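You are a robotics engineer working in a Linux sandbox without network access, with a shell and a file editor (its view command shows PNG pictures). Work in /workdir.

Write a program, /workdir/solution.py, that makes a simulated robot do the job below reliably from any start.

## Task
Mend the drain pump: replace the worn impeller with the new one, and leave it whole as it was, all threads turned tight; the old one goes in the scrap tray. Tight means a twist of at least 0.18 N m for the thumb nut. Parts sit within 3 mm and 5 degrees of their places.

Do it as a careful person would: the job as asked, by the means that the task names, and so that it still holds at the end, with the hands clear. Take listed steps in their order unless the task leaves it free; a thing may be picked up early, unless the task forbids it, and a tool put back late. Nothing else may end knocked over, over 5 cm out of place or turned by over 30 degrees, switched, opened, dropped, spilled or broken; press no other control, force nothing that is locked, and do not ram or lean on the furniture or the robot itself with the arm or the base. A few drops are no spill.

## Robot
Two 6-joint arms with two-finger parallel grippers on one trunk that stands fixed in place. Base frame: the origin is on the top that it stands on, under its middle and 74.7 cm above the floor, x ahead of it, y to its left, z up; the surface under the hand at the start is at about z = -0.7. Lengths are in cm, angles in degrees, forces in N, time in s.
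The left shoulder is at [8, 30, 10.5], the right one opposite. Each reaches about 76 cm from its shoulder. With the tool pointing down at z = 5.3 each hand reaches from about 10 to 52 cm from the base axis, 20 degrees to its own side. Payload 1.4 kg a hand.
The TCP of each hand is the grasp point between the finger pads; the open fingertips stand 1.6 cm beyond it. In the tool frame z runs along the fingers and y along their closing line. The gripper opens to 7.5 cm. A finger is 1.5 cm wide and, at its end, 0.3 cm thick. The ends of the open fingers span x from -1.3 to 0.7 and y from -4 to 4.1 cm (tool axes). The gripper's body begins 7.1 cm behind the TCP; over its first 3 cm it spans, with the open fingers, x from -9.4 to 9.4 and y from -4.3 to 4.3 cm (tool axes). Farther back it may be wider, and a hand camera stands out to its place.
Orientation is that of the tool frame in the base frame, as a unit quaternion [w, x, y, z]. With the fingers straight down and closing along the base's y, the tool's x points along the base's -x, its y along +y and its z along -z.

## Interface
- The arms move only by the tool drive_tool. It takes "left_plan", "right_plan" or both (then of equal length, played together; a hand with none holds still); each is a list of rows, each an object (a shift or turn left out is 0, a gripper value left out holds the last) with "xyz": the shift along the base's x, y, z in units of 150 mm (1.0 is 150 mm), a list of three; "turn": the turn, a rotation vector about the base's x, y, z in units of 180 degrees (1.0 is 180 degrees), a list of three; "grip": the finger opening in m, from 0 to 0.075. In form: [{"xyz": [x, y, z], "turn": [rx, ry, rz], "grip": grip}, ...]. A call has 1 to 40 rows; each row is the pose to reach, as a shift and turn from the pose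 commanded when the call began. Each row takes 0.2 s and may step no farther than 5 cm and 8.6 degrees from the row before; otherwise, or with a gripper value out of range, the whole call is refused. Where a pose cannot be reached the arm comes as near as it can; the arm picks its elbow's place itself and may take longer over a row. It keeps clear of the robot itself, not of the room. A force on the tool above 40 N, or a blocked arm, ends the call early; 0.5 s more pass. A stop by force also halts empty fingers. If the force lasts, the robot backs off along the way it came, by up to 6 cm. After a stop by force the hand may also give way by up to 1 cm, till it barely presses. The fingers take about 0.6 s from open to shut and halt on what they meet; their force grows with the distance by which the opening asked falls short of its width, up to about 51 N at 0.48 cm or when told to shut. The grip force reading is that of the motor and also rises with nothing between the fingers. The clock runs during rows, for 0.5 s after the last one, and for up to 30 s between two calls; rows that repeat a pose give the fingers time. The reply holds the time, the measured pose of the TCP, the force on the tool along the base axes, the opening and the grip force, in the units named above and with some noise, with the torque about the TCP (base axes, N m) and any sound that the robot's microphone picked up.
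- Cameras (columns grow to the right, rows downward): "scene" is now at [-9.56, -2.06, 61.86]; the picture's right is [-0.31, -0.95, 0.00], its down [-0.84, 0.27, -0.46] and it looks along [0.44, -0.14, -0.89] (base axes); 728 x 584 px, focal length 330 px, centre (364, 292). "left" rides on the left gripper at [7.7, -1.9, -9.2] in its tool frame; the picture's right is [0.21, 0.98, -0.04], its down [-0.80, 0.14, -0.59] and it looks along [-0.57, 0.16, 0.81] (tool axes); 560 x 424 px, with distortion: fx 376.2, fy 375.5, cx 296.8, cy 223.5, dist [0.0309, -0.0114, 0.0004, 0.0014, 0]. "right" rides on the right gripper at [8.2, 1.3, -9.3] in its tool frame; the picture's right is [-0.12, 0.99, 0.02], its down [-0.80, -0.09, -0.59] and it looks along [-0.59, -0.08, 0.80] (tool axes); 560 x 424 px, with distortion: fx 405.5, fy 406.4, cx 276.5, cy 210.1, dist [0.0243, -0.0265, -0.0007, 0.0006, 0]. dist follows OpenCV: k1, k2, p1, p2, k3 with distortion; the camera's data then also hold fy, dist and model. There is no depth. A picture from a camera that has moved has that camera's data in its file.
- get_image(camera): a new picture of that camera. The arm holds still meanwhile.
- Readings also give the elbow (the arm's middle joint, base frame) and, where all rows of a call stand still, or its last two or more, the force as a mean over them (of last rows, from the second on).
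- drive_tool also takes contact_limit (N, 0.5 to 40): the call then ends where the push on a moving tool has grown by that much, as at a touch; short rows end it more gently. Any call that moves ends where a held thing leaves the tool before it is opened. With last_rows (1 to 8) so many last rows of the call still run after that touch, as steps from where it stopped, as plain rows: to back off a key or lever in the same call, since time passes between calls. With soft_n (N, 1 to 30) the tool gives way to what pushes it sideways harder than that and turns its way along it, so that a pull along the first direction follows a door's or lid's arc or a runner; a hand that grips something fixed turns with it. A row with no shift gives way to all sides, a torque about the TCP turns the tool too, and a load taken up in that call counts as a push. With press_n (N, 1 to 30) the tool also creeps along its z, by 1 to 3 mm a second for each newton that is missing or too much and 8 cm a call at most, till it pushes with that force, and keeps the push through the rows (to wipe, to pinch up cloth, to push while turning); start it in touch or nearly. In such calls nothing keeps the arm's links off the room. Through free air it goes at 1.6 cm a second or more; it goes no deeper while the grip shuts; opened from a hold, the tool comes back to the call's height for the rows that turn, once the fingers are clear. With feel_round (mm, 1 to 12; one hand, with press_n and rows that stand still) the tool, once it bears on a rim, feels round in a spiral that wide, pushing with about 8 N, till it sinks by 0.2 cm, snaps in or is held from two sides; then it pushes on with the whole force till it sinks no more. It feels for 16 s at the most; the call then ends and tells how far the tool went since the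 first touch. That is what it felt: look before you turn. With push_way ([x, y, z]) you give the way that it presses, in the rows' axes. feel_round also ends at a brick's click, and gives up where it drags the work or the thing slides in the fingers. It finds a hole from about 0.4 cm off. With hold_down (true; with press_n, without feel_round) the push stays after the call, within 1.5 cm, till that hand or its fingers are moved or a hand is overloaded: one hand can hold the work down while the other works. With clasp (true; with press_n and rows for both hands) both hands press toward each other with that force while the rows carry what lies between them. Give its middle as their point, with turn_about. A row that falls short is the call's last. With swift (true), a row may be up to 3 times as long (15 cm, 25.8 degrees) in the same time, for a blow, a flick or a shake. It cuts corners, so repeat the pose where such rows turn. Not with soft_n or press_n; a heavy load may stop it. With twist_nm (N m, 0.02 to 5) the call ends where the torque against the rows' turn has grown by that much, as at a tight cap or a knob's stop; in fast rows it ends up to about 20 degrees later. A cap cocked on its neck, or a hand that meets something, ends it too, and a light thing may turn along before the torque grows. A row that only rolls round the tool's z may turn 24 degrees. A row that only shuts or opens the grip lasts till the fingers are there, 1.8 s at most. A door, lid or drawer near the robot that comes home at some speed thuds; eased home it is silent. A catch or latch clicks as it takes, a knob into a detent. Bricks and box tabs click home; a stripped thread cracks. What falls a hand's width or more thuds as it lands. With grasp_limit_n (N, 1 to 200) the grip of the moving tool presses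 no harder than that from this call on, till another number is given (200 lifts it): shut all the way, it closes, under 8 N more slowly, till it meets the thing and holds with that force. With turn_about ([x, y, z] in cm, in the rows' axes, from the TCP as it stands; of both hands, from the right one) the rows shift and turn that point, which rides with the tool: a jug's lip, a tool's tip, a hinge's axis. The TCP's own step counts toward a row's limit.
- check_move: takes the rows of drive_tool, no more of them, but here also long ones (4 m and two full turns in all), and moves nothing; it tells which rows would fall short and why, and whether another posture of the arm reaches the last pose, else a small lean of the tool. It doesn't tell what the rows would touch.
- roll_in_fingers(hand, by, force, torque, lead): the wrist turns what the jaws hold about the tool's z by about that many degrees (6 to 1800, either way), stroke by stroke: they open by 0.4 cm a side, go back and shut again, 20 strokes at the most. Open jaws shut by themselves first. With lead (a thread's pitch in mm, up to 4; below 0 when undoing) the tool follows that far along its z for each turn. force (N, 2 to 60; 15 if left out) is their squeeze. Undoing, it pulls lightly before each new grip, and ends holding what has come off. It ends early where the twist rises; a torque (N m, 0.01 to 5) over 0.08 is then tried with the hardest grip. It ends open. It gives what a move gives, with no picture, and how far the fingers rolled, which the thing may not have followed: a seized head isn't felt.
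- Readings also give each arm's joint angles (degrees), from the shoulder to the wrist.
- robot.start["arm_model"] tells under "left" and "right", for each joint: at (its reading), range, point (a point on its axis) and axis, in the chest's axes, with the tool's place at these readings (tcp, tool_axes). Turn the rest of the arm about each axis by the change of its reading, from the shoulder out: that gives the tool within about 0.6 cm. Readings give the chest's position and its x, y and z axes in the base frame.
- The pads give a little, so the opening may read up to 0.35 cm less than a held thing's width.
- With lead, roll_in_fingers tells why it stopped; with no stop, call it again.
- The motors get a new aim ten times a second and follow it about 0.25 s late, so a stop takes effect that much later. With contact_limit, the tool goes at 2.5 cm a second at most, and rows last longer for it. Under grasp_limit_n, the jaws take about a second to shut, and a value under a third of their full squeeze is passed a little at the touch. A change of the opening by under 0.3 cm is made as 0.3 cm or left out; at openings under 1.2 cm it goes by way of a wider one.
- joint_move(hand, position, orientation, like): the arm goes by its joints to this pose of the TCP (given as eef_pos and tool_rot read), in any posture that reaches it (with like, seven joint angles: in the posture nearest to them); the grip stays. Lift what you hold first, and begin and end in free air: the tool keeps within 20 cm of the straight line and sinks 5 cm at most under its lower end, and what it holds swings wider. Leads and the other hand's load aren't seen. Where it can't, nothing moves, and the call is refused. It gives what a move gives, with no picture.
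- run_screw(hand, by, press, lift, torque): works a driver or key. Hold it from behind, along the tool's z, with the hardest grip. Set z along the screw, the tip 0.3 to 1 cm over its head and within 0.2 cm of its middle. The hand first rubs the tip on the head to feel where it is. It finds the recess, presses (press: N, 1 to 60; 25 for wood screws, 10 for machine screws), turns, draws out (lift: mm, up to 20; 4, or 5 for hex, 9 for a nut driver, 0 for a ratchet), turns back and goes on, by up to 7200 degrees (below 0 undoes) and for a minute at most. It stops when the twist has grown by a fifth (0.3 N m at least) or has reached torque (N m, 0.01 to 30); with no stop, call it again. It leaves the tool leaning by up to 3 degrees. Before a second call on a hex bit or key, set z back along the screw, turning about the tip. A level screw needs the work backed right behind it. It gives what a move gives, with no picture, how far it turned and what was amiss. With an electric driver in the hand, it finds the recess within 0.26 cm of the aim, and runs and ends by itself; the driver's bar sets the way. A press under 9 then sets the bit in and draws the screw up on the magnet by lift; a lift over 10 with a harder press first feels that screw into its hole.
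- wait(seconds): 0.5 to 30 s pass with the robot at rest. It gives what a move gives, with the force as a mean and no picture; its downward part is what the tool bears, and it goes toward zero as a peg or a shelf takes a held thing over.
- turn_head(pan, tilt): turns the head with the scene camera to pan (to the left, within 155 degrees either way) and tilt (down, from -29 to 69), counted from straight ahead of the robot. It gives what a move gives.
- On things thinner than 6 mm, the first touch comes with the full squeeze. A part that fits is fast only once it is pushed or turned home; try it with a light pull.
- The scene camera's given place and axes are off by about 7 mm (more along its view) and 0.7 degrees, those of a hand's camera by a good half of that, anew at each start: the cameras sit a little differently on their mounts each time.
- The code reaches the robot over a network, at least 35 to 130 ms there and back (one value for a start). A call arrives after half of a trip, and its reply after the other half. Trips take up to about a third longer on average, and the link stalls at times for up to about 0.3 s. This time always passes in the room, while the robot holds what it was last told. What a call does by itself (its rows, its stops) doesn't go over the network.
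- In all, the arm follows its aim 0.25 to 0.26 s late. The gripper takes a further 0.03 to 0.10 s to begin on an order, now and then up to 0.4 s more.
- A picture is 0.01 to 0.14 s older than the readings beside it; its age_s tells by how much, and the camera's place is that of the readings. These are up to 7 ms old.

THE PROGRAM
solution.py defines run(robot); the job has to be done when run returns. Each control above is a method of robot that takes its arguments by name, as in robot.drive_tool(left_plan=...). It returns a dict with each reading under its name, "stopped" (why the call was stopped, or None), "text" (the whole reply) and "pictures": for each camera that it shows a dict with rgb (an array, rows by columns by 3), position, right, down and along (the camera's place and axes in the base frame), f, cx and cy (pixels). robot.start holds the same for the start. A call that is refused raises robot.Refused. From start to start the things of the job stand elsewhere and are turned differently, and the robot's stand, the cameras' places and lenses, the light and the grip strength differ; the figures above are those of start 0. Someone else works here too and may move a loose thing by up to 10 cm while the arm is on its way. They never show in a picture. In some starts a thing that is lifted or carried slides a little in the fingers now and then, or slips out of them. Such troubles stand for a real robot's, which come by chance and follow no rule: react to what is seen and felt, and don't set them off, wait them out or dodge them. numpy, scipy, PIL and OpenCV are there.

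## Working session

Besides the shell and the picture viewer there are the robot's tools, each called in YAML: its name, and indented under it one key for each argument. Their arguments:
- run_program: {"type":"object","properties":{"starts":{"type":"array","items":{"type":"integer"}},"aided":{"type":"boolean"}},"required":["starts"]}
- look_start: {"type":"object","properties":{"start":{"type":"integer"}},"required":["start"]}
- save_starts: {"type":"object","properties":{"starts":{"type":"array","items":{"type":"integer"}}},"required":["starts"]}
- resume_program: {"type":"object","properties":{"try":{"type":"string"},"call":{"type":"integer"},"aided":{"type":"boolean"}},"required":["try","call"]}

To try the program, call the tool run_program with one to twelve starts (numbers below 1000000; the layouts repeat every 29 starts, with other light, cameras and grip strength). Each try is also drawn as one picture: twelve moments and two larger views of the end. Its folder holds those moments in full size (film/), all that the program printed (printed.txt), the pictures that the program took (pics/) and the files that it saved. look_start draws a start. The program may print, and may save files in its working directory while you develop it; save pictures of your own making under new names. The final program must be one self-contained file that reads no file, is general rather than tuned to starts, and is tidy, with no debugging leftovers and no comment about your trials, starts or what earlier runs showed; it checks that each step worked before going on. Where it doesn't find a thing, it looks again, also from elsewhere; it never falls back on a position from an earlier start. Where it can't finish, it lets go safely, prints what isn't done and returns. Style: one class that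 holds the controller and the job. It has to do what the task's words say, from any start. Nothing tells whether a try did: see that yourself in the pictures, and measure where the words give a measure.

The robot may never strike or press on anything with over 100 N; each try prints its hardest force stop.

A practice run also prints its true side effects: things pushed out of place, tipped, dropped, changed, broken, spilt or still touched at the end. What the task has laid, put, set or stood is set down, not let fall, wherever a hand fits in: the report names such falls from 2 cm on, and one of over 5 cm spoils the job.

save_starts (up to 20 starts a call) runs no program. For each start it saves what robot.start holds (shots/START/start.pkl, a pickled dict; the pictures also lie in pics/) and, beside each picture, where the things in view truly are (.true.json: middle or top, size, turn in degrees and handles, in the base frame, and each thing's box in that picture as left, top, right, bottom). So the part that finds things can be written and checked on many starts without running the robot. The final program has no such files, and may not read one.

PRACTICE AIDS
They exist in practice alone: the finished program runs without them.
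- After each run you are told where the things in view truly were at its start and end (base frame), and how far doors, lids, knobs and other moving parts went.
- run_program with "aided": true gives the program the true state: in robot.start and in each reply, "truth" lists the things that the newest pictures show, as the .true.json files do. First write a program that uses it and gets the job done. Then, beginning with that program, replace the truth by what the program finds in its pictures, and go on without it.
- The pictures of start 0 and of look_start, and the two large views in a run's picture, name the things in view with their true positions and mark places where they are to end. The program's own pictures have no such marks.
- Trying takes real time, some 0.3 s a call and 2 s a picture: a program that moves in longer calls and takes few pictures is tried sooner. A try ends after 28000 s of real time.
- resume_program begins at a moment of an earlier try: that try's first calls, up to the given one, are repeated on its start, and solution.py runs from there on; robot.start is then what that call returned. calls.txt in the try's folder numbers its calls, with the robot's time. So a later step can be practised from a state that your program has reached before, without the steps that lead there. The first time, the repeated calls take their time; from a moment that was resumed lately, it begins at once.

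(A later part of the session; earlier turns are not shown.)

View /workdir/tmp/a.png

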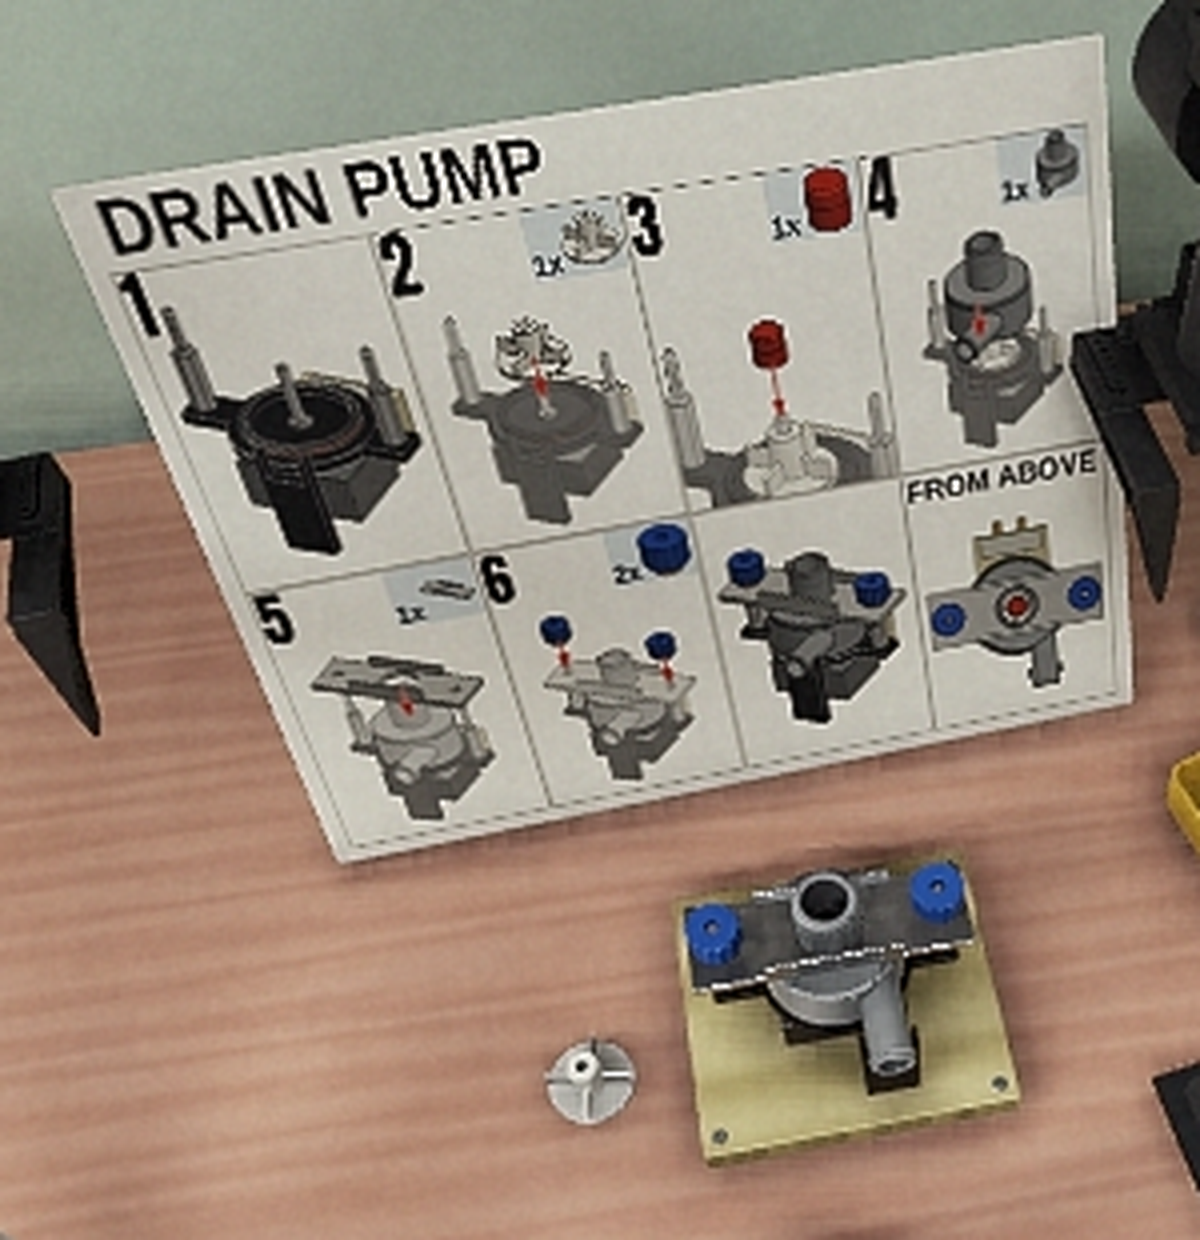

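View /workdir/tmp/b.png

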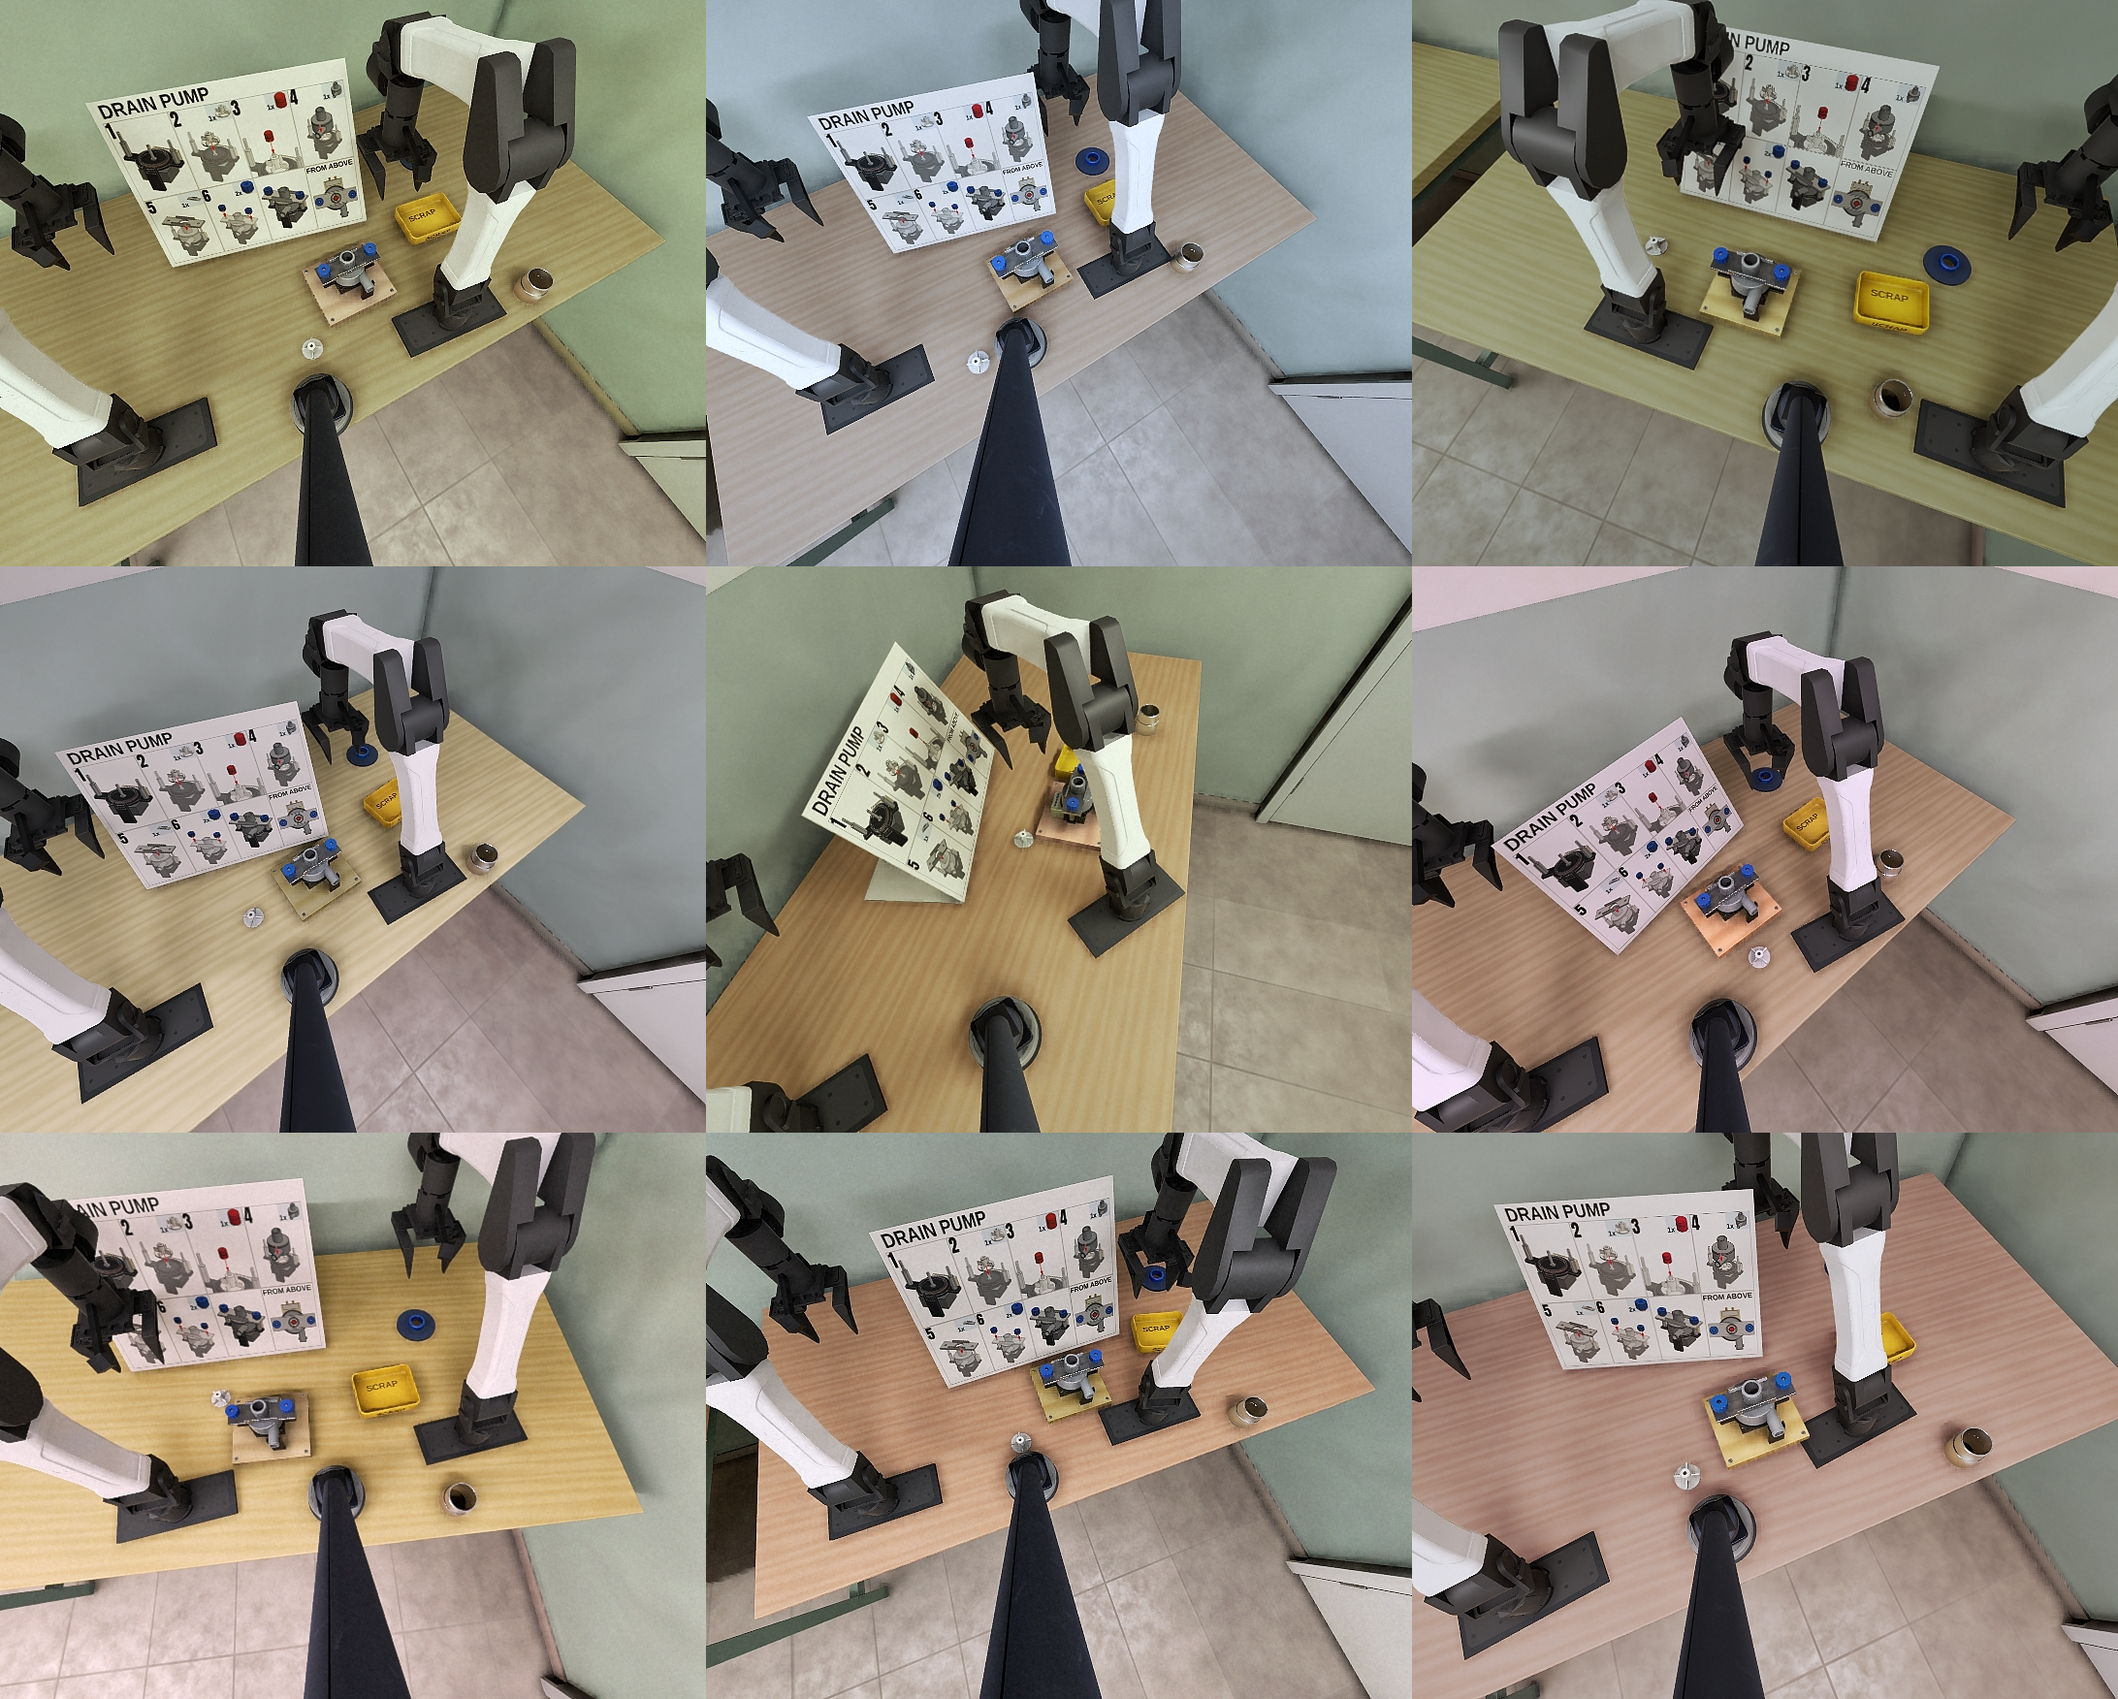

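```bash
cd /workdir; python3 -c "
import json,pickle
for s in range(40):
    t=json.load(open(f'shots/{s}/pics/000_scene.true.json'))['things']
    d=pickle.load(open(f'shots/{s}/start.pkl','rb'))
    g={x['name']:x for x in t}
    def f(n):
        if n not in g: return n[:5]+' ---'
        x=g[n]; return '%s (%5.1f %5.1f) %4d'%(n[:5],x['centre'][0],x['centre'][1],x['yaw'])
    print('%2d'%s,f('clamp bar'),g.get('clamp bar',{}).get('size',[0])[0],'|',f('new impeller'),g.get('new impeller',{}).get('tilt'),'|',f('scrap tray'),'|',f('leaflet'),g['leaflet']['size'][0],'| z',g['leaflet']['foot_top_z'][0],'L',[round(v) for v in d['left_eef_pos']],'R',[round(v) for v in d['right_eef_pos']], [n for n in g if n not in ('clamp bar','new impeller','scrap','scrap tray','leaflet','thumb nut','pump housing','dust filter','trim sleeve')])
"
python3 -c "
from PIL import Image
W=Image.new('RGB',(728*3,584*3))
for i in range(9): W.paste(Image.open(f'shots/{i+10}/pics/000_scene.png'),(728*(i%3),584*(i//3)))
W.resize((1638,1314)).save('tmp/b.png')
W=Image.new('RGB',(728*4,584*3))
for i in range(12): W.paste(Image.open(f'shots/{i+19}/pics/000_scene.png'),(728*(i%4),584*(i//4)))
W.resize((2000,1204)).save('tmp/c.png')
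"
```

```text
 0 clamp ( 18.8  -5.2)  -97 12.9 | new i ( 18.8   7.9) -106 0 | scrap ( 21.8 -32.7)  -82 | leafl ( 44.2  -4.7)  -94 45.3 | z -0.7 L [40, 30, 11] R [30, -30, 13] []
 1 clamp ( 21.2 -14.1)  -85 12.4 | new i ( 10.9  -2.1)  164 0 | scrap ( 29.0 -37.8)  -91 | leafl ( 48.1  -3.7)  -97 45.1 | z -0.9 L [40, 30, 12] R [30, -30, 13] []
 2 clamp ( 14.5  -8.7)  -86 13.8 | new i (  0.8   9.5) -104 0 | scrap ( 21.8 -36.3)  -90 | leafl ( 39.0  -3.5) -101 40.6 | z 0.0 L [39, 30, 13] R [39, -30, 13] []
 3 clamp ( 19.0  14.7)  -88 13.6 | new i ( 22.5  37.2) -124 0 | scrap ( 25.6 -10.6)  -83 | leafl ( 48.6  17.3)  -88 44.7 | z -0.7 L [30, 30, 13] R [40, -30, 12] []
 4 clamp ( 19.0 -10.4)  -83 12.6 | new i ( 17.3   5.3) -124 0 | scrap ( 27.9 -37.5)  -79 | leafl ( 41.1   1.1) -100 42.8 | z -0.3 L [40, 30, 12] R [40, -30, 12] []
 5 clamp ( 28.8 -34.7)  -49 12.4 | new i ( 30.3 -21.8) -130 0 | scrap ( 39.5 -45.2)   38 | leafl ( 47.1  -9.8)  -37 42.6 | z -0.6 L [30, 24, 13] R [40, -30, 12] []
 6 clamp ( 20.6 -10.8)  -79 12.4 | new i (  9.0 -11.3) -160 0 | scrap ( 30.9 -37.9)  -76 | leafl ( 38.8  -1.2)  -64 39.4 | z -0.7 L [40, 30, 11] R [40, -30, 12] []
 7 clamp ( 17.0   9.9)  -98 12.4 | new i ( 26.9  20.0)  129 0 | scrap ( 19.0 -15.2)  -92 | leafl ( 46.5  15.9)  -96 44.6 | z -0.8 L [30, 30, 13] R [40, -30, 12] []
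 8 clamp ( 18.2 -14.7)  -89 13.5 | new i (  8.7   0.0)   -6 0 | scrap ( 25.1 -41.6) -103 | leafl ( 38.1  -9.4)  -88 44.8 | z -0.9 L [40, 30, 12] R [29, -37, 13] []
 9 clamp ( 15.0 -13.8)  -96 13.8 | new i ( 11.1   1.5)   67 0 | scrap ( 17.7 -42.2)  -93 | leafl ( 43.2  -7.2) -114 40.1 | z -0.3 L [40, 30, 12] R [40, -30, 13] []Traceback (most recent call last):
  File "<string>", line 10, in <module>
    print('%2d'%s,f('clamp bar'),g.get('clamp bar',{}).get('size',[0])[0],'|',f('new impeller'),g.get('new impeller',{}).get('tilt'),'|',f('scrap tray'),'|',f('leaflet'),g['leaflet']['size'][0],'| z',g['leaflet']['foot_top_z'][0],'L',[round(v) for v in d['left_eef_pos']],'R',[round(v) for v in d['right_eef_pos']], [n for n in g if n not in ('clamp bar','new impeller','scrap','scrap tray','leaflet','thumb nut','pump housing','dust filter','trim sleeve')])
                                                                                                                                                                          ~^^^^^^^^^^^
KeyError: 'leaflet'
```

View /workdir/tmp/b.png

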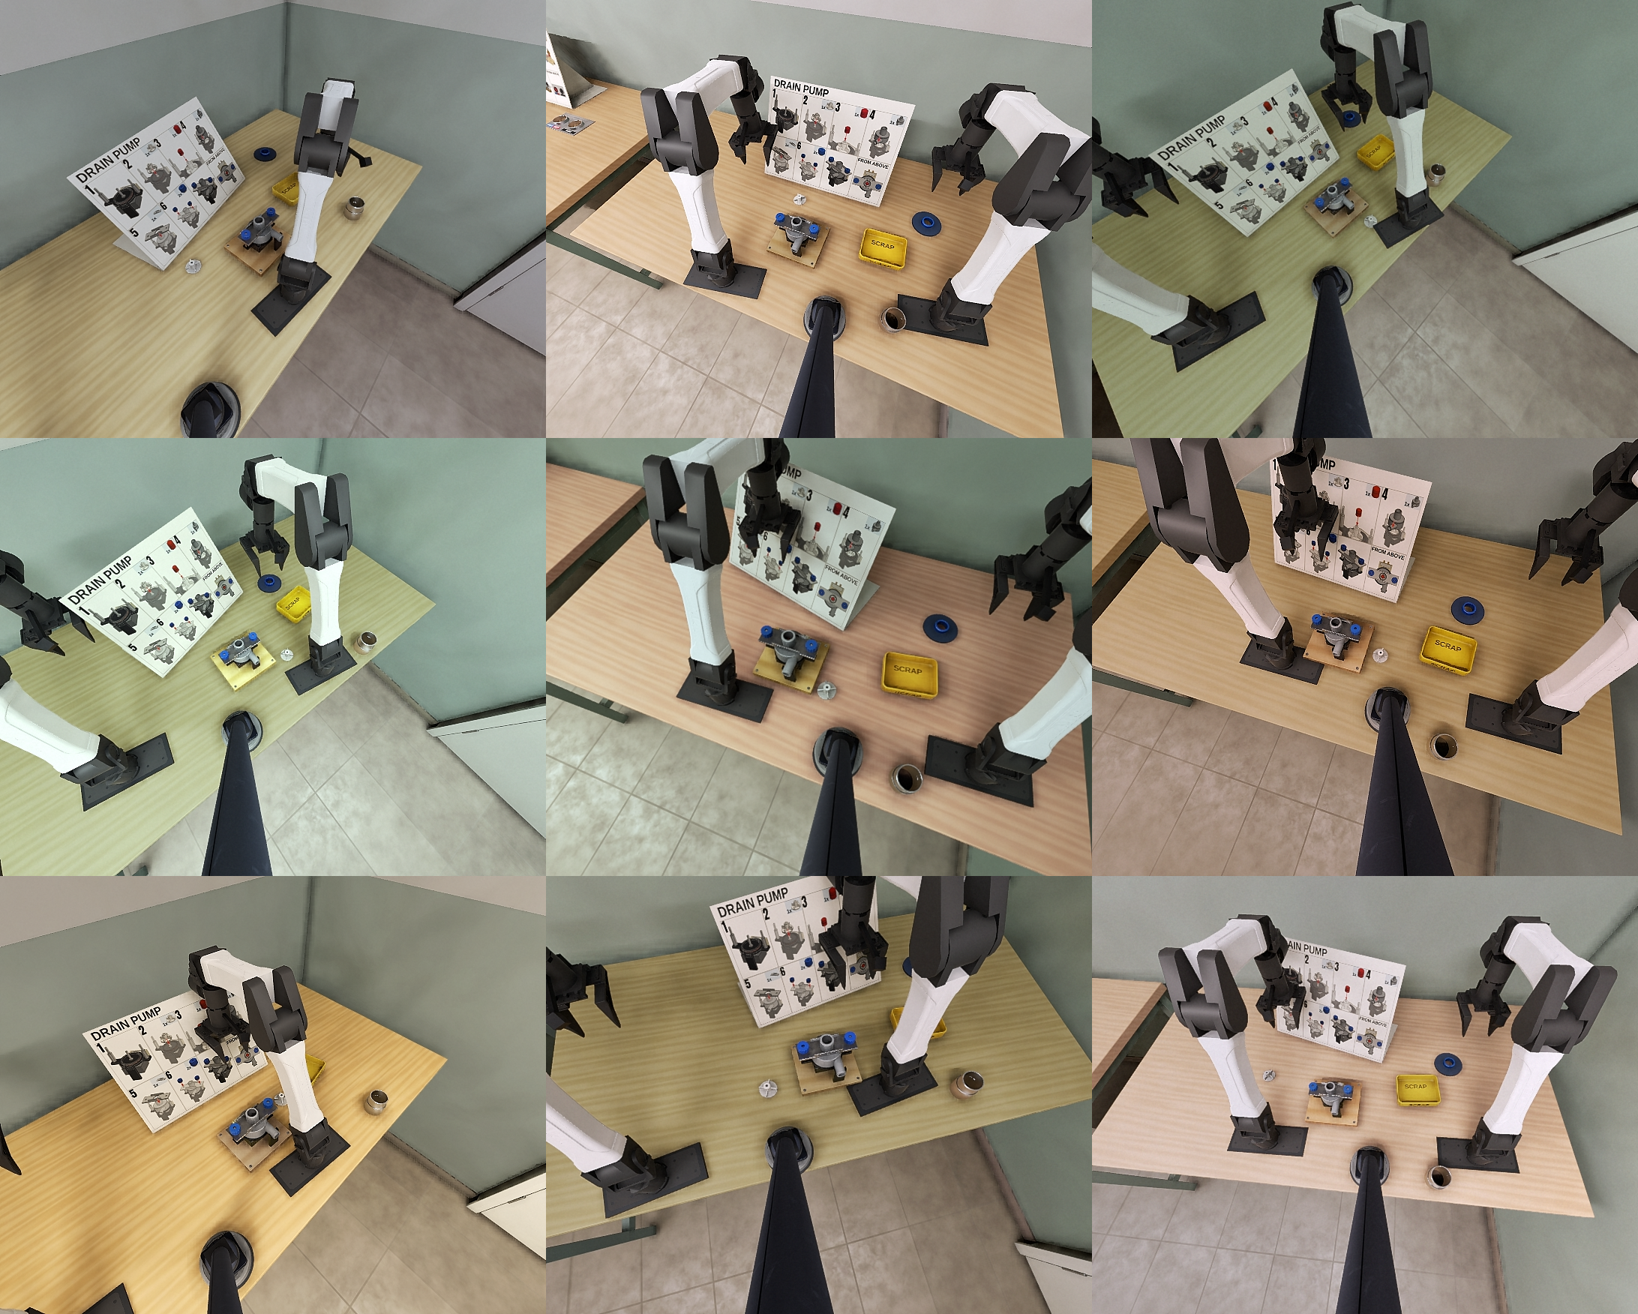

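View /workdir/tmp/c.png

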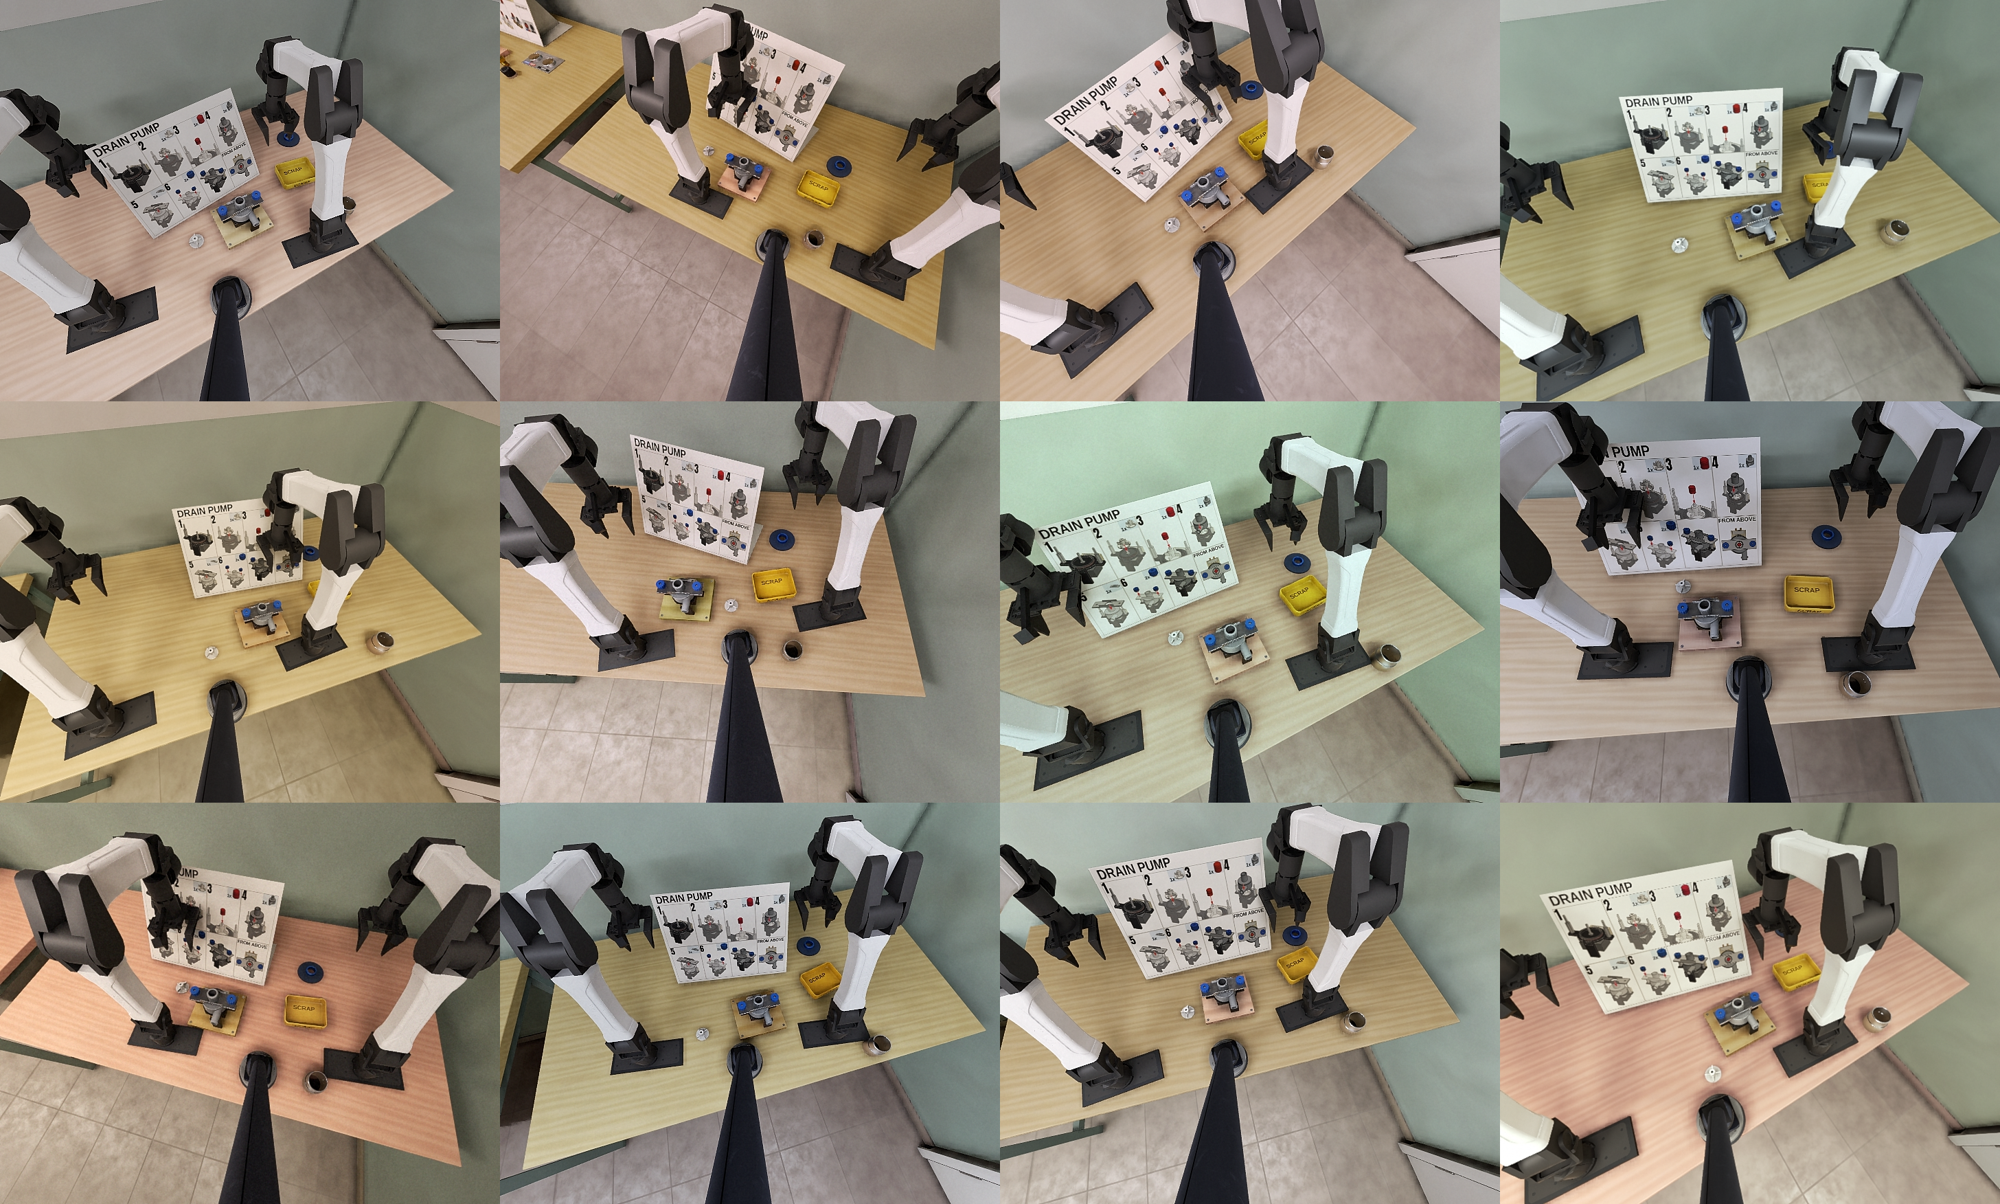

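```bash
cd /workdir; cat > tmp/tab.py <<'E'
import json,pickle
for s in range(40):
    t=[]
    for c in ('scene','left','right'): t+=json.load(open(f'shots/{s}/pics/000_{c}.true.json'))['things']
    d=pickle.load(open(f'shots/{s}/start.pkl','rb'))
    g={x['name']:x for x in t}
    def f(n):
        if n not in g: return n[:5]+' ---'
        x=g[n]; return '%s(%5.1f %5.1f)%4d'%(n[:3],x['centre'][0],x['centre'][1],x['yaw'])
    print('%2d'%s,f('clamp bar'),g.get('clamp bar',{}).get('size',[0])[0],'|',f('new impeller'),g.get('new impeller',{}).get('tilt'),'|',f('scrap tray'),'|',f('leaflet'),'| z',g['new impeller']['foot_top_z'][0],'L',[round(v) for v in d['left_eef_pos']],'R',[round(v) for v in d['right_eef_pos']], len([n for n in g if n not in ('clamp bar','new impeller','scrap','scrap tray','leaflet','thumb nut','pump housing','dust filter','trim sleeve')]))
E
python3 tmp/tab.py
```

```text
 0 cla( 18.8  -5.2) -97 12.9 | new( 18.8   7.9)-106 0 | scr( 21.8 -32.7) -82 | lea( 44.2  -4.7) -94 | z -0.7 L [40, 30, 11] R [30, -30, 13] 0
 1 cla( 21.2 -14.1) -85 12.4 | new( 10.9  -2.1) 164 0 | scr( 29.0 -37.8) -91 | lea( 48.1  -3.7) -97 | z -0.9 L [40, 30, 12] R [30, -30, 13] 0
 2 cla( 14.5  -8.7) -86 13.8 | new(  0.8   9.5)-104 0 | scr( 21.8 -36.3) -90 | lea( 39.0  -3.5)-101 | z 0.0 L [39, 30, 13] R [39, -30, 13] 0
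 3 cla( 19.0  14.7) -88 13.6 | new( 22.5  37.2)-124 0 | scr( 25.6 -10.6) -83 | lea( 48.6  17.3) -88 | z -0.7 L [30, 30, 13] R [40, -30, 12] 0
 4 cla( 19.0 -10.4) -83 12.6 | new( 17.3   5.3)-124 0 | scr( 27.9 -37.5) -79 | lea( 41.1   1.1)-100 | z -0.3 L [40, 30, 12] R [40, -30, 12] 0
 5 cla( 28.8 -34.7) -49 12.4 | new( 30.3 -21.8)-130 0 | scr( 39.5 -45.2)  38 | lea( 47.1  -9.8) -37 | z -0.6 L [30, 24, 13] R [40, -30, 12] 0
 6 cla( 20.6 -10.8) -79 12.4 | new(  9.0 -11.3)-160 0 | scr( 30.9 -37.9) -76 | lea( 38.8  -1.2) -64 | z -0.7 L [40, 30, 11] R [40, -30, 12] 0
 7 cla( 17.0   9.9) -98 12.4 | new( 26.9  20.0) 129 0 | scr( 19.0 -15.2) -92 | lea( 46.5  15.9) -96 | z -0.8 L [30, 30, 13] R [40, -30, 12] 0
 8 cla( 18.2 -14.7) -89 13.5 | new(  8.7   0.0)  -6 0 | scr( 25.1 -41.6)-103 | lea( 38.1  -9.4) -88 | z -0.9 L [40, 30, 12] R [29, -37, 13] 0
 9 cla( 15.0 -13.8) -96 13.8 | new( 11.1   1.5)  67 0 | scr( 17.7 -42.2) -93 | lea( 43.2  -7.2)-114 | z -0.3 L [40, 30, 12] R [40, -30, 13] 0
10 cla( 22.9 -34.1) -84 12.9 | new( 30.7 -15.9)-102 0 | scr( 31.5 -58.4) -90 | leafl --- | z -0.4 L [40, 30, 12] R [19, -63, 12] 0
11 cla( 21.2  11.7)-101 13.0 | new( 36.9  15.4) -58 0 | scr( 22.5 -14.0) -97 | lea( 52.8   7.8)-100 | z -0.5 L [40, 30, 13] R [40, -30, 12] 0
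12 cla( 21.6 -12.3) -76 12.2 | new( 11.8 -19.3) 136 0 | scr( 33.5 -35.7) -75 | lea( 41.6  -0.5) -71 | z -0.4 L [40, 30, 12] R [40, -30, 12] 0
13 cla( 19.9  -9.2) -80 12.2 | new( 15.1 -22.6)  55 0 | scr( 30.6 -35.8) -72 | lea( 44.4   1.5) -61 | z -0.4 L [40, 30, 12] R [39, -30, 12] 0
14 cla( 19.2  17.1) -93 13.8 | new( 13.8   6.3) 113 0 | scr( 23.1 -12.2) -84 | lea( 48.5  24.0)-110 | z -0.7 L [40, 30, 13] R [39, -30, 13] 0
15 cla( 14.5  16.9) -91 12.2 | new( 13.9   5.3) -96 0 | scr( 19.6 -11.5) -95 | lea( 42.6  24.4) -96 | z -0.4 L [30, 30, 13] R [40, -30, 13] 0
16 cla( 20.4 -21.8) -84 13.9 | new( 25.7 -35.9) -29 0 | scr( 29.2 -48.7) -71 | lea( 49.4 -20.5) -88 | z -0.4 L [40, 30, 12] R [40, -30, 13] 0
17 cla( 17.9 -16.3) -98 13.8 | new( 17.0  -0.3) 153 0 | scr( 19.8 -44.7)-101 | lea( 45.5 -22.7) -86 | z -0.8 L [40, 30, 12] R [30, -30, 13] 0
18 cla( 18.7  12.1) -91 12.2 | new( 27.0  35.5)  65 0 | scr( 24.3 -13.5) -86 | lea( 49.7  15.1)-107 | z -0.2 L [40, 30, 11] R [40, -30, 12] 0
19 cla( 21.2  -9.9) -81 13.3 | new( 19.1   5.3)   3 0 | scr( 31.8 -34.1) -91 | lea( 39.4   0.7) -73 | z 0.0 L [40, 30, 12] R [40, -30, 12] 0
20 cla( 19.2  18.7) -91 13.1 | new( 24.4  37.2) 120 0 | scr( 25.5  -7.1) -94 | lea( 48.3  24.7)-103 | z -0.8 L [30, 30, 14] R [40, -30, 12] 0
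21 cla( 15.8 -10.6) -91 13.3 | new( 16.9   3.0)  23 0 | scr( 20.8 -36.0) -95 | lea( 40.7 -13.2) -81 | z -1.0 L [40, 30, 11] R [30, -30, 13] 0
22 cla( 18.0 -17.3) -95 13.7 | new( 23.4   4.5) -60 0 | scr( 21.8 -44.3)-110 | lea( 43.7 -14.0)-110 | z -0.6 L [39, 30, 12] R [24, -46, 13] 0
23 cla( 19.1 -17.7) -94 12.4 | new( 15.1   0.6) -61 0 | scr( 22.3 -46.4) -92 | lea( 44.0 -21.0) -98 | z -0.2 L [40, 30, 13] R [30, -30, 13] 0
24 cla( 18.9  13.4)-104 12.9 | new( 14.2   0.2)  44 0 | scr( 18.0 -14.5) -92 | lea( 46.5   5.0)-121 | z -0.4 L [40, 30, 12] R [40, -30, 12] 0
25 cla( 17.7  -6.6) -85 13.1 | new( 26.2   7.8) 136 0 | scr( 26.9 -32.8) -79 | lea( 45.6   7.6) -81 | z -0.3 L [30, 30, 13] R [39, -30, 13] 0
26 cla( 15.0   9.6) -88 12.7 | new( 26.3  17.8) -98 0 | scr( 22.2 -16.9) -95 | lea( 41.8  17.9) -87 | z -0.5 L [30, 30, 14] R [40, -30, 12] 0
27 cla( 17.0  15.6) -95 13.8 | new( 23.9  30.3) 153 0 | scr( 20.5 -12.4) -88 | lea( 41.6  22.6) -97 | z -0.5 L [30, 30, 13] R [40, -30, 12] 0
28 cla( 15.0  -6.2) -82 12.6 | new( 10.6  12.7)  33 0 | scr( 24.4 -30.8) -70 | lea( 39.9   0.7) -91 | z -0.3 L [40, 30, 12] R [40, -30, 13] 0
29 cla( 18.8  -5.2) -97 12.9 | new( 18.8   7.9)-106 0 | scr( 21.8 -32.7) -82 | lea( 44.2  -4.7) -94 | z -0.7 L [40, 30, 11] R [30, -30, 13] 0
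30 cla( 21.2 -14.1) -85 12.4 | new( 10.9  -2.1) 164 0 | scr( 29.0 -37.8) -91 | lea( 48.1  -3.7) -97 | z -0.9 L [40, 30, 12] R [30, -30, 13] 0
31 cla( 14.5  -8.7) -86 13.8 | new(  0.8   9.5)-104 0 | scr( 21.8 -36.3) -90 | lea( 39.0  -3.5)-101 | z 0.0 L [39, 30, 12] R [39, -30, 13] 0
32 cla( 19.0  14.7) -88 13.6 | new( 22.5  37.2)-124 0 | scr( 25.6 -10.6) -83 | lea( 48.6  17.3) -88 | z -0.7 L [30, 30, 13] R [40, -30, 12] 0
33 cla( 19.0 -10.4) -83 12.6 | new( 17.3   5.3)-124 0 | scr( 27.9 -37.5) -79 | lea( 41.1   1.1)-100 | z -0.3 L [40, 30, 12] R [40, -30, 12] 0
34 cla( 28.8 -34.7) -49 12.4 | new( 30.3 -21.8)-130 0 | scr( 39.5 -45.2)  38 | lea( 47.1  -9.8) -37 | z -0.6 L [30, 24, 13] R [40, -30, 12] 0
35 cla( 20.6 -10.8) -79 12.4 | new(  9.0 -11.3)-160 0 | scr( 30.9 -37.9) -76 | lea( 38.8  -1.2) -64 | z -0.7 L [40, 30, 11] R [40, -30, 12] 0
36 cla( 17.0   9.9) -98 12.4 | new( 26.9  20.0) 129 0 | scr( 19.0 -15.2) -92 | lea( 46.5  15.9) -96 | z -0.8 L [30, 30, 13] R [40, -30, 12] 0
37 cla( 18.2 -14.7) -89 13.5 | new(  8.7   0.0)  -6 0 | scr( 25.1 -41.6)-103 | lea( 38.1  -9.4) -88 | z -0.9 L [40, 30, 12] R [29, -37, 13] 0
38 cla( 15.0 -13.8) -96 13.8 | new( 11.1   1.5)  67 0 | scr( 17.7 -42.2) -93 | lea( 43.2  -7.2)-114 | z -0.3 L [40, 30, 12] R [40, -30, 13] 0
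39 cla( 22.9 -34.1) -84 12.9 | new( 30.7 -15.9)-102 0 | scr( 31.5 -58.4) -90 | leafl --- | z -0.4 L [40, 30, 12] R [19, -63, 12] 0
```

```bash
cd /workdir; mkdir -p dev; cat > dev/kin.py <<'E'
import numpy as np
from scipy.spatial.transform import Rotation as Rot

def rotv(v):
    v=np.asarray(v,float); a=np.linalg.norm(v)
    if a<1e-12: return np.eye(3)
    x,y,z=v/a; K=np.array([[0,-z,y],[z,0,-x],[-y,x,0]])
    return np.eye(3)+np.sin(a)*K+(1-np.cos(a))*K@K
def logR(R): return Rot.from_matrix(R).as_rotvec()
def quatR(q): return Rot.from_quat([q[1],q[2],q[3],q[0]]).as_matrix()
DOWN=np.diag([-1.,1,-1])
def down(yaw,pitch=0.0):
    """yaw: heading (deg) that the camera looks along; pitch>0 swings fingers outward (forward)"""
    return rotv([0,0,np.radians(yaw)])@rotv([0,-np.radians(pitch),0])@DOWN
J=[0,1,3,4,5,6]
class Kin:
    def __init__(s,start,hand):
        m=start['arm_model'][hand]; c=np.array(start['chest position'])
        s.at=np.array(m['at'])[J]; s.rng=np.array(m['range'])[J]
        s.pt=np.array(m['point'])[J]+c; a=np.array(m['axis'])[J]; s.ax=a/np.linalg.norm(a,axis=1)[:,None]
        s.tcp=np.array(m['tcp'])+c
        u,_,v=np.linalg.svd(np.array(m['tool_axes']).T); s.R0=u@v
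    def fk(s,q,full=False):
        R=np.eye(3); t=np.zeros(3); P=[];A=[]
        for i in range(6):
            P.append(R@s.pt[i]+t); A.append(R@s.ax[i])
            r=rotv(s.ax[i]*np.radians(q[i]-s.at[i]))
            t=R@(s.pt[i]-r@s.pt[i])+t; R=R@r
        p=R@s.tcp+t
        return (p,R@s.R0,np.array(P),np.array(A)) if full else (p,R@s.R0)
    def ik(s,p,R,q=None):
        q=np.array(s.at if q is None else q,float)
        for it in range(60):
            p0,R0,P,A=s.fk(q,True)
            e=np.r_[p-p0,10*logR(R@R0.T)]
            if np.linalg.norm(e)<1e-3: break
            Jm=np.vstack([np.cross(A,p0-P).T,10*A.T])
            d=np.degrees(np.linalg.solve(Jm.T@Jm+0.05*np.eye(6),Jm.T@e))
            q=np.clip(q+d*min(1,20/max(abs(d).max(),1e-9)),s.rng[:,0],s.rng[:,1])
        return q,np.linalg.norm(e)
E
cat > tmp/t.py <<'E'
import sys; sys.path.insert(0,'/workdir/dev')
from kin import *
import pickle
np.set_printoptions(precision=2,suppress=True,linewidth=200)
d=pickle.load(open('shots/0/start.pkl','rb'))
k=Kin(d,'right')
print(k.fk(k.at), quatR(d['right_tool_rot']))
for r in (8,10,12,14,16,18,20,24,28,32,36,40,44,48):
    zs=[z for z in np.arange(0,25,0.5) if k.ik(np.array([6+r,-30,z]),down(0))[1]<0.01]
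    zs2=[z for z in np.arange(0,40,0.5) if k.ik(np.array([6+r,-30,z]),down(0,15))[1]<0.01]
    print(r,(min(zs),max(zs)) if zs else None,(min(zs2),max(zs2)) if zs2 else None,k.ik(np.array([6+r,-30,1]),down(0))[0])
for s in (0,1,5,10):
  d=pickle.load(open(f'shots/{s}/start.pkl','rb'))
  for h in ('left','right'):
    k=Kin(d,h); p,R,P,A=k.fk([0,0,90,90,90,0],True); print(s,h,p,logR(R@DOWN.T),P.ravel(),d['chest position'])
    c=d['pictures'][h]; R=quatR(d[h+'_tool_rot']); print('   cam',R.T@(c['position']-d[h+'_eef_pos']),R.T@c['right'],R.T@c['along'],c['f'],c['cx'],c['cy'])
E
python3 tmp/t.py
```

```text
(array([ 30.33, -29.69,  12.52]), array([[-1.  , -0.  , -0.02],
       [-0.  ,  1.  ,  0.  ],
       [ 0.02,  0.  , -1.  ]])) [[-1.   -0.   -0.02]
 [-0.    1.    0.01]
 [ 0.02  0.01 -1.  ]]
8 (np.float64(0.0), np.float64(13.5)) (np.float64(0.0), np.float64(16.0)) [  0.02 -30.59 153.29  57.3   90.     0.02]
10 (np.float64(0.0), np.float64(14.5)) (np.float64(0.0), np.float64(18.0)) [  0.02 -24.51 150.35  54.16  90.     0.01]
12 (np.float64(0.0), np.float64(15.5)) (np.float64(0.0), np.float64(19.5)) [  0.02 -18.87 147.09  51.78  90.     0.01]
14 (np.float64(0.0), np.float64(16.5)) (np.float64(0.0), np.float64(20.5)) [  0.01 -13.62 143.54  50.09  90.     0.01]
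16 (np.float64(0.0), np.float64(17.0)) (np.float64(0.0), np.float64(21.5)) [  0.01  -8.71 139.74  48.97  90.     0.01]
18 (np.float64(0.0), np.float64(17.5)) (np.float64(0.0), np.float64(22.5)) [  0.01  -4.07 135.71  48.36  90.     0.01]
20 (np.float64(0.0), np.float64(17.5)) (np.float64(0.0), np.float64(23.0)) [  0.01   0.35 131.46  48.19  90.     0.01]
24 (np.float64(0.0), np.float64(17.5)) (np.float64(0.0), np.float64(23.5)) [  0.01   8.72 122.31  48.97  90.     0.  ]
28 (np.float64(0.0), np.float64(17.0)) (np.float64(0.0), np.float64(23.5)) [  0.01  16.73 112.24  51.03  90.     0.  ]
32 (np.float64(0.0), np.float64(16.0)) (np.float64(0.0), np.float64(23.0)) [  0.01  24.71 101.04  54.25  90.     0.  ]
36 (np.float64(0.0), np.float64(14.0)) (np.float64(0.0), np.float64(22.0)) [ 0.01 32.99 88.32 58.7  90.    0.  ]
40 (np.float64(0.0), np.float64(11.0)) (np.float64(0.0), np.float64(20.0)) [ 0.01 42.13 73.16 64.72 90.    0.  ]
44 (np.float64(0.0), np.float64(6.5)) (np.float64(0.0), np.float64(17.0)) [ 0.   53.52 52.87 73.61 90.    0.  ]
48 None (np.float64(0.0), np.float64(12.5)) [ 0.   66.41 28.76 81.38 90.    0.  ]
0 left [28.07 30.   18.86] [0. 0. 0.] [ 5.98 30.    6.4   7.98 30.   10.49  7.98 29.99 36.9  32.49 30.   42.89 36.43 30.   35.49 32.48 30.   31.96] [-0.02, 0.0, 10.49]
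   cam [ 7.67 -1.82 -9.1 ] [ 0.2   0.98 -0.04] [-0.57  0.16  0.81] 376.2 296.8 223.5
0 right [ 28.08 -30.01  18.86] [-0. -0. -0.] [  5.98 -30.     6.4    7.98 -30.    10.49   7.98 -29.99  36.89  32.48 -30.    42.89  36.43 -30.    35.49  32.48 -30.    31.97] [-0.02, 0.0, 10.49]
   cam [ 8.15  1.32 -9.39] [-0.12  0.99  0.02] [-0.59 -0.09  0.8 ] 405.5 276.5 210.1
1 left [28.07 30.   18.87] [-0.  0. -0.] [ 5.98 30.    6.41  7.98 30.   10.5   7.98 29.99 36.9  32.48 30.   42.91 36.43 30.   35.5  32.48 30.   31.97] [-0.02, -0.0, 10.5]
   cam [ 8.57 -1.61 -9.67] [0.29 0.96 0.04] [-0.58  0.14  0.8 ] 410.8 274.1 215.6
1 right [ 28.08 -30.    18.88] [ 0.  0. -0.] [  5.98 -30.     6.41   7.98 -30.    10.5    7.98 -30.    36.91  32.48 -30.    42.9   36.43 -30.    35.5   32.48 -30.    31.97] [-0.02, -0.0, 10.5]
   cam [ 8.14  2.23 -9.4 ] [-0.3   0.95 -0.05] [-0.67 -0.17  0.72] 375.1 276.4 213.0
5 left [28.1  29.99 18.87] [ 0. -0.  0.] [ 6.   29.98  6.4   8.   29.98 10.49  8.   29.98 36.9  32.5  29.97 42.89 36.46 29.98 35.5  32.51 29.98 31.96] [0.0, -0.02, 10.49]
   cam [ 8.33 -1.34 -9.66] [0.17 0.99 0.02] [-0.68  0.1   0.72] 394.8 288.5 218.9
5 right [ 28.1  -30.02  18.86] [-0. -0.  0.] [  6.   -30.02   6.4    8.   -30.01  10.49   8.   -30.02  36.89  32.5  -30.02  42.89  36.45 -30.02  35.5   32.5  -30.02  31.97] [0.0, -0.02, 10.49]
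   cam [ 7.68  1.52 -9.32] [-0.28  0.96 -0.02] [-0.58 -0.15  0.8 ] 359.8 295.8 203.9
10 left [28.09 30.   18.87] [0. 0. 0.] [ 5.99 30.    6.41  7.99 30.   10.5   7.99 30.   36.9  32.49 30.   42.9  36.44 30.   35.5  32.49 30.   31.97] [-0.01, 0.0, 10.5]
   cam [ 8.44 -1.09 -9.33] [ 0.13  0.99 -0.03] [-0.7   0.11  0.7 ] 422.3 277.0 221.0
10 right [ 28.09 -30.01  18.87] [-0.  0. -0.] [  5.99 -30.     6.41   7.99 -30.    10.5    7.99 -30.    36.91  32.49 -30.    42.9   36.44 -30.01  35.5   32.48 -30.01  31.97] [-0.01, 0.0, 10.5]
   cam [ 8.29  1.71 -9.5 ] [-0.11  0.99  0.04] [-0.68 -0.11  0.73] 364.2 277.6 207.7
```

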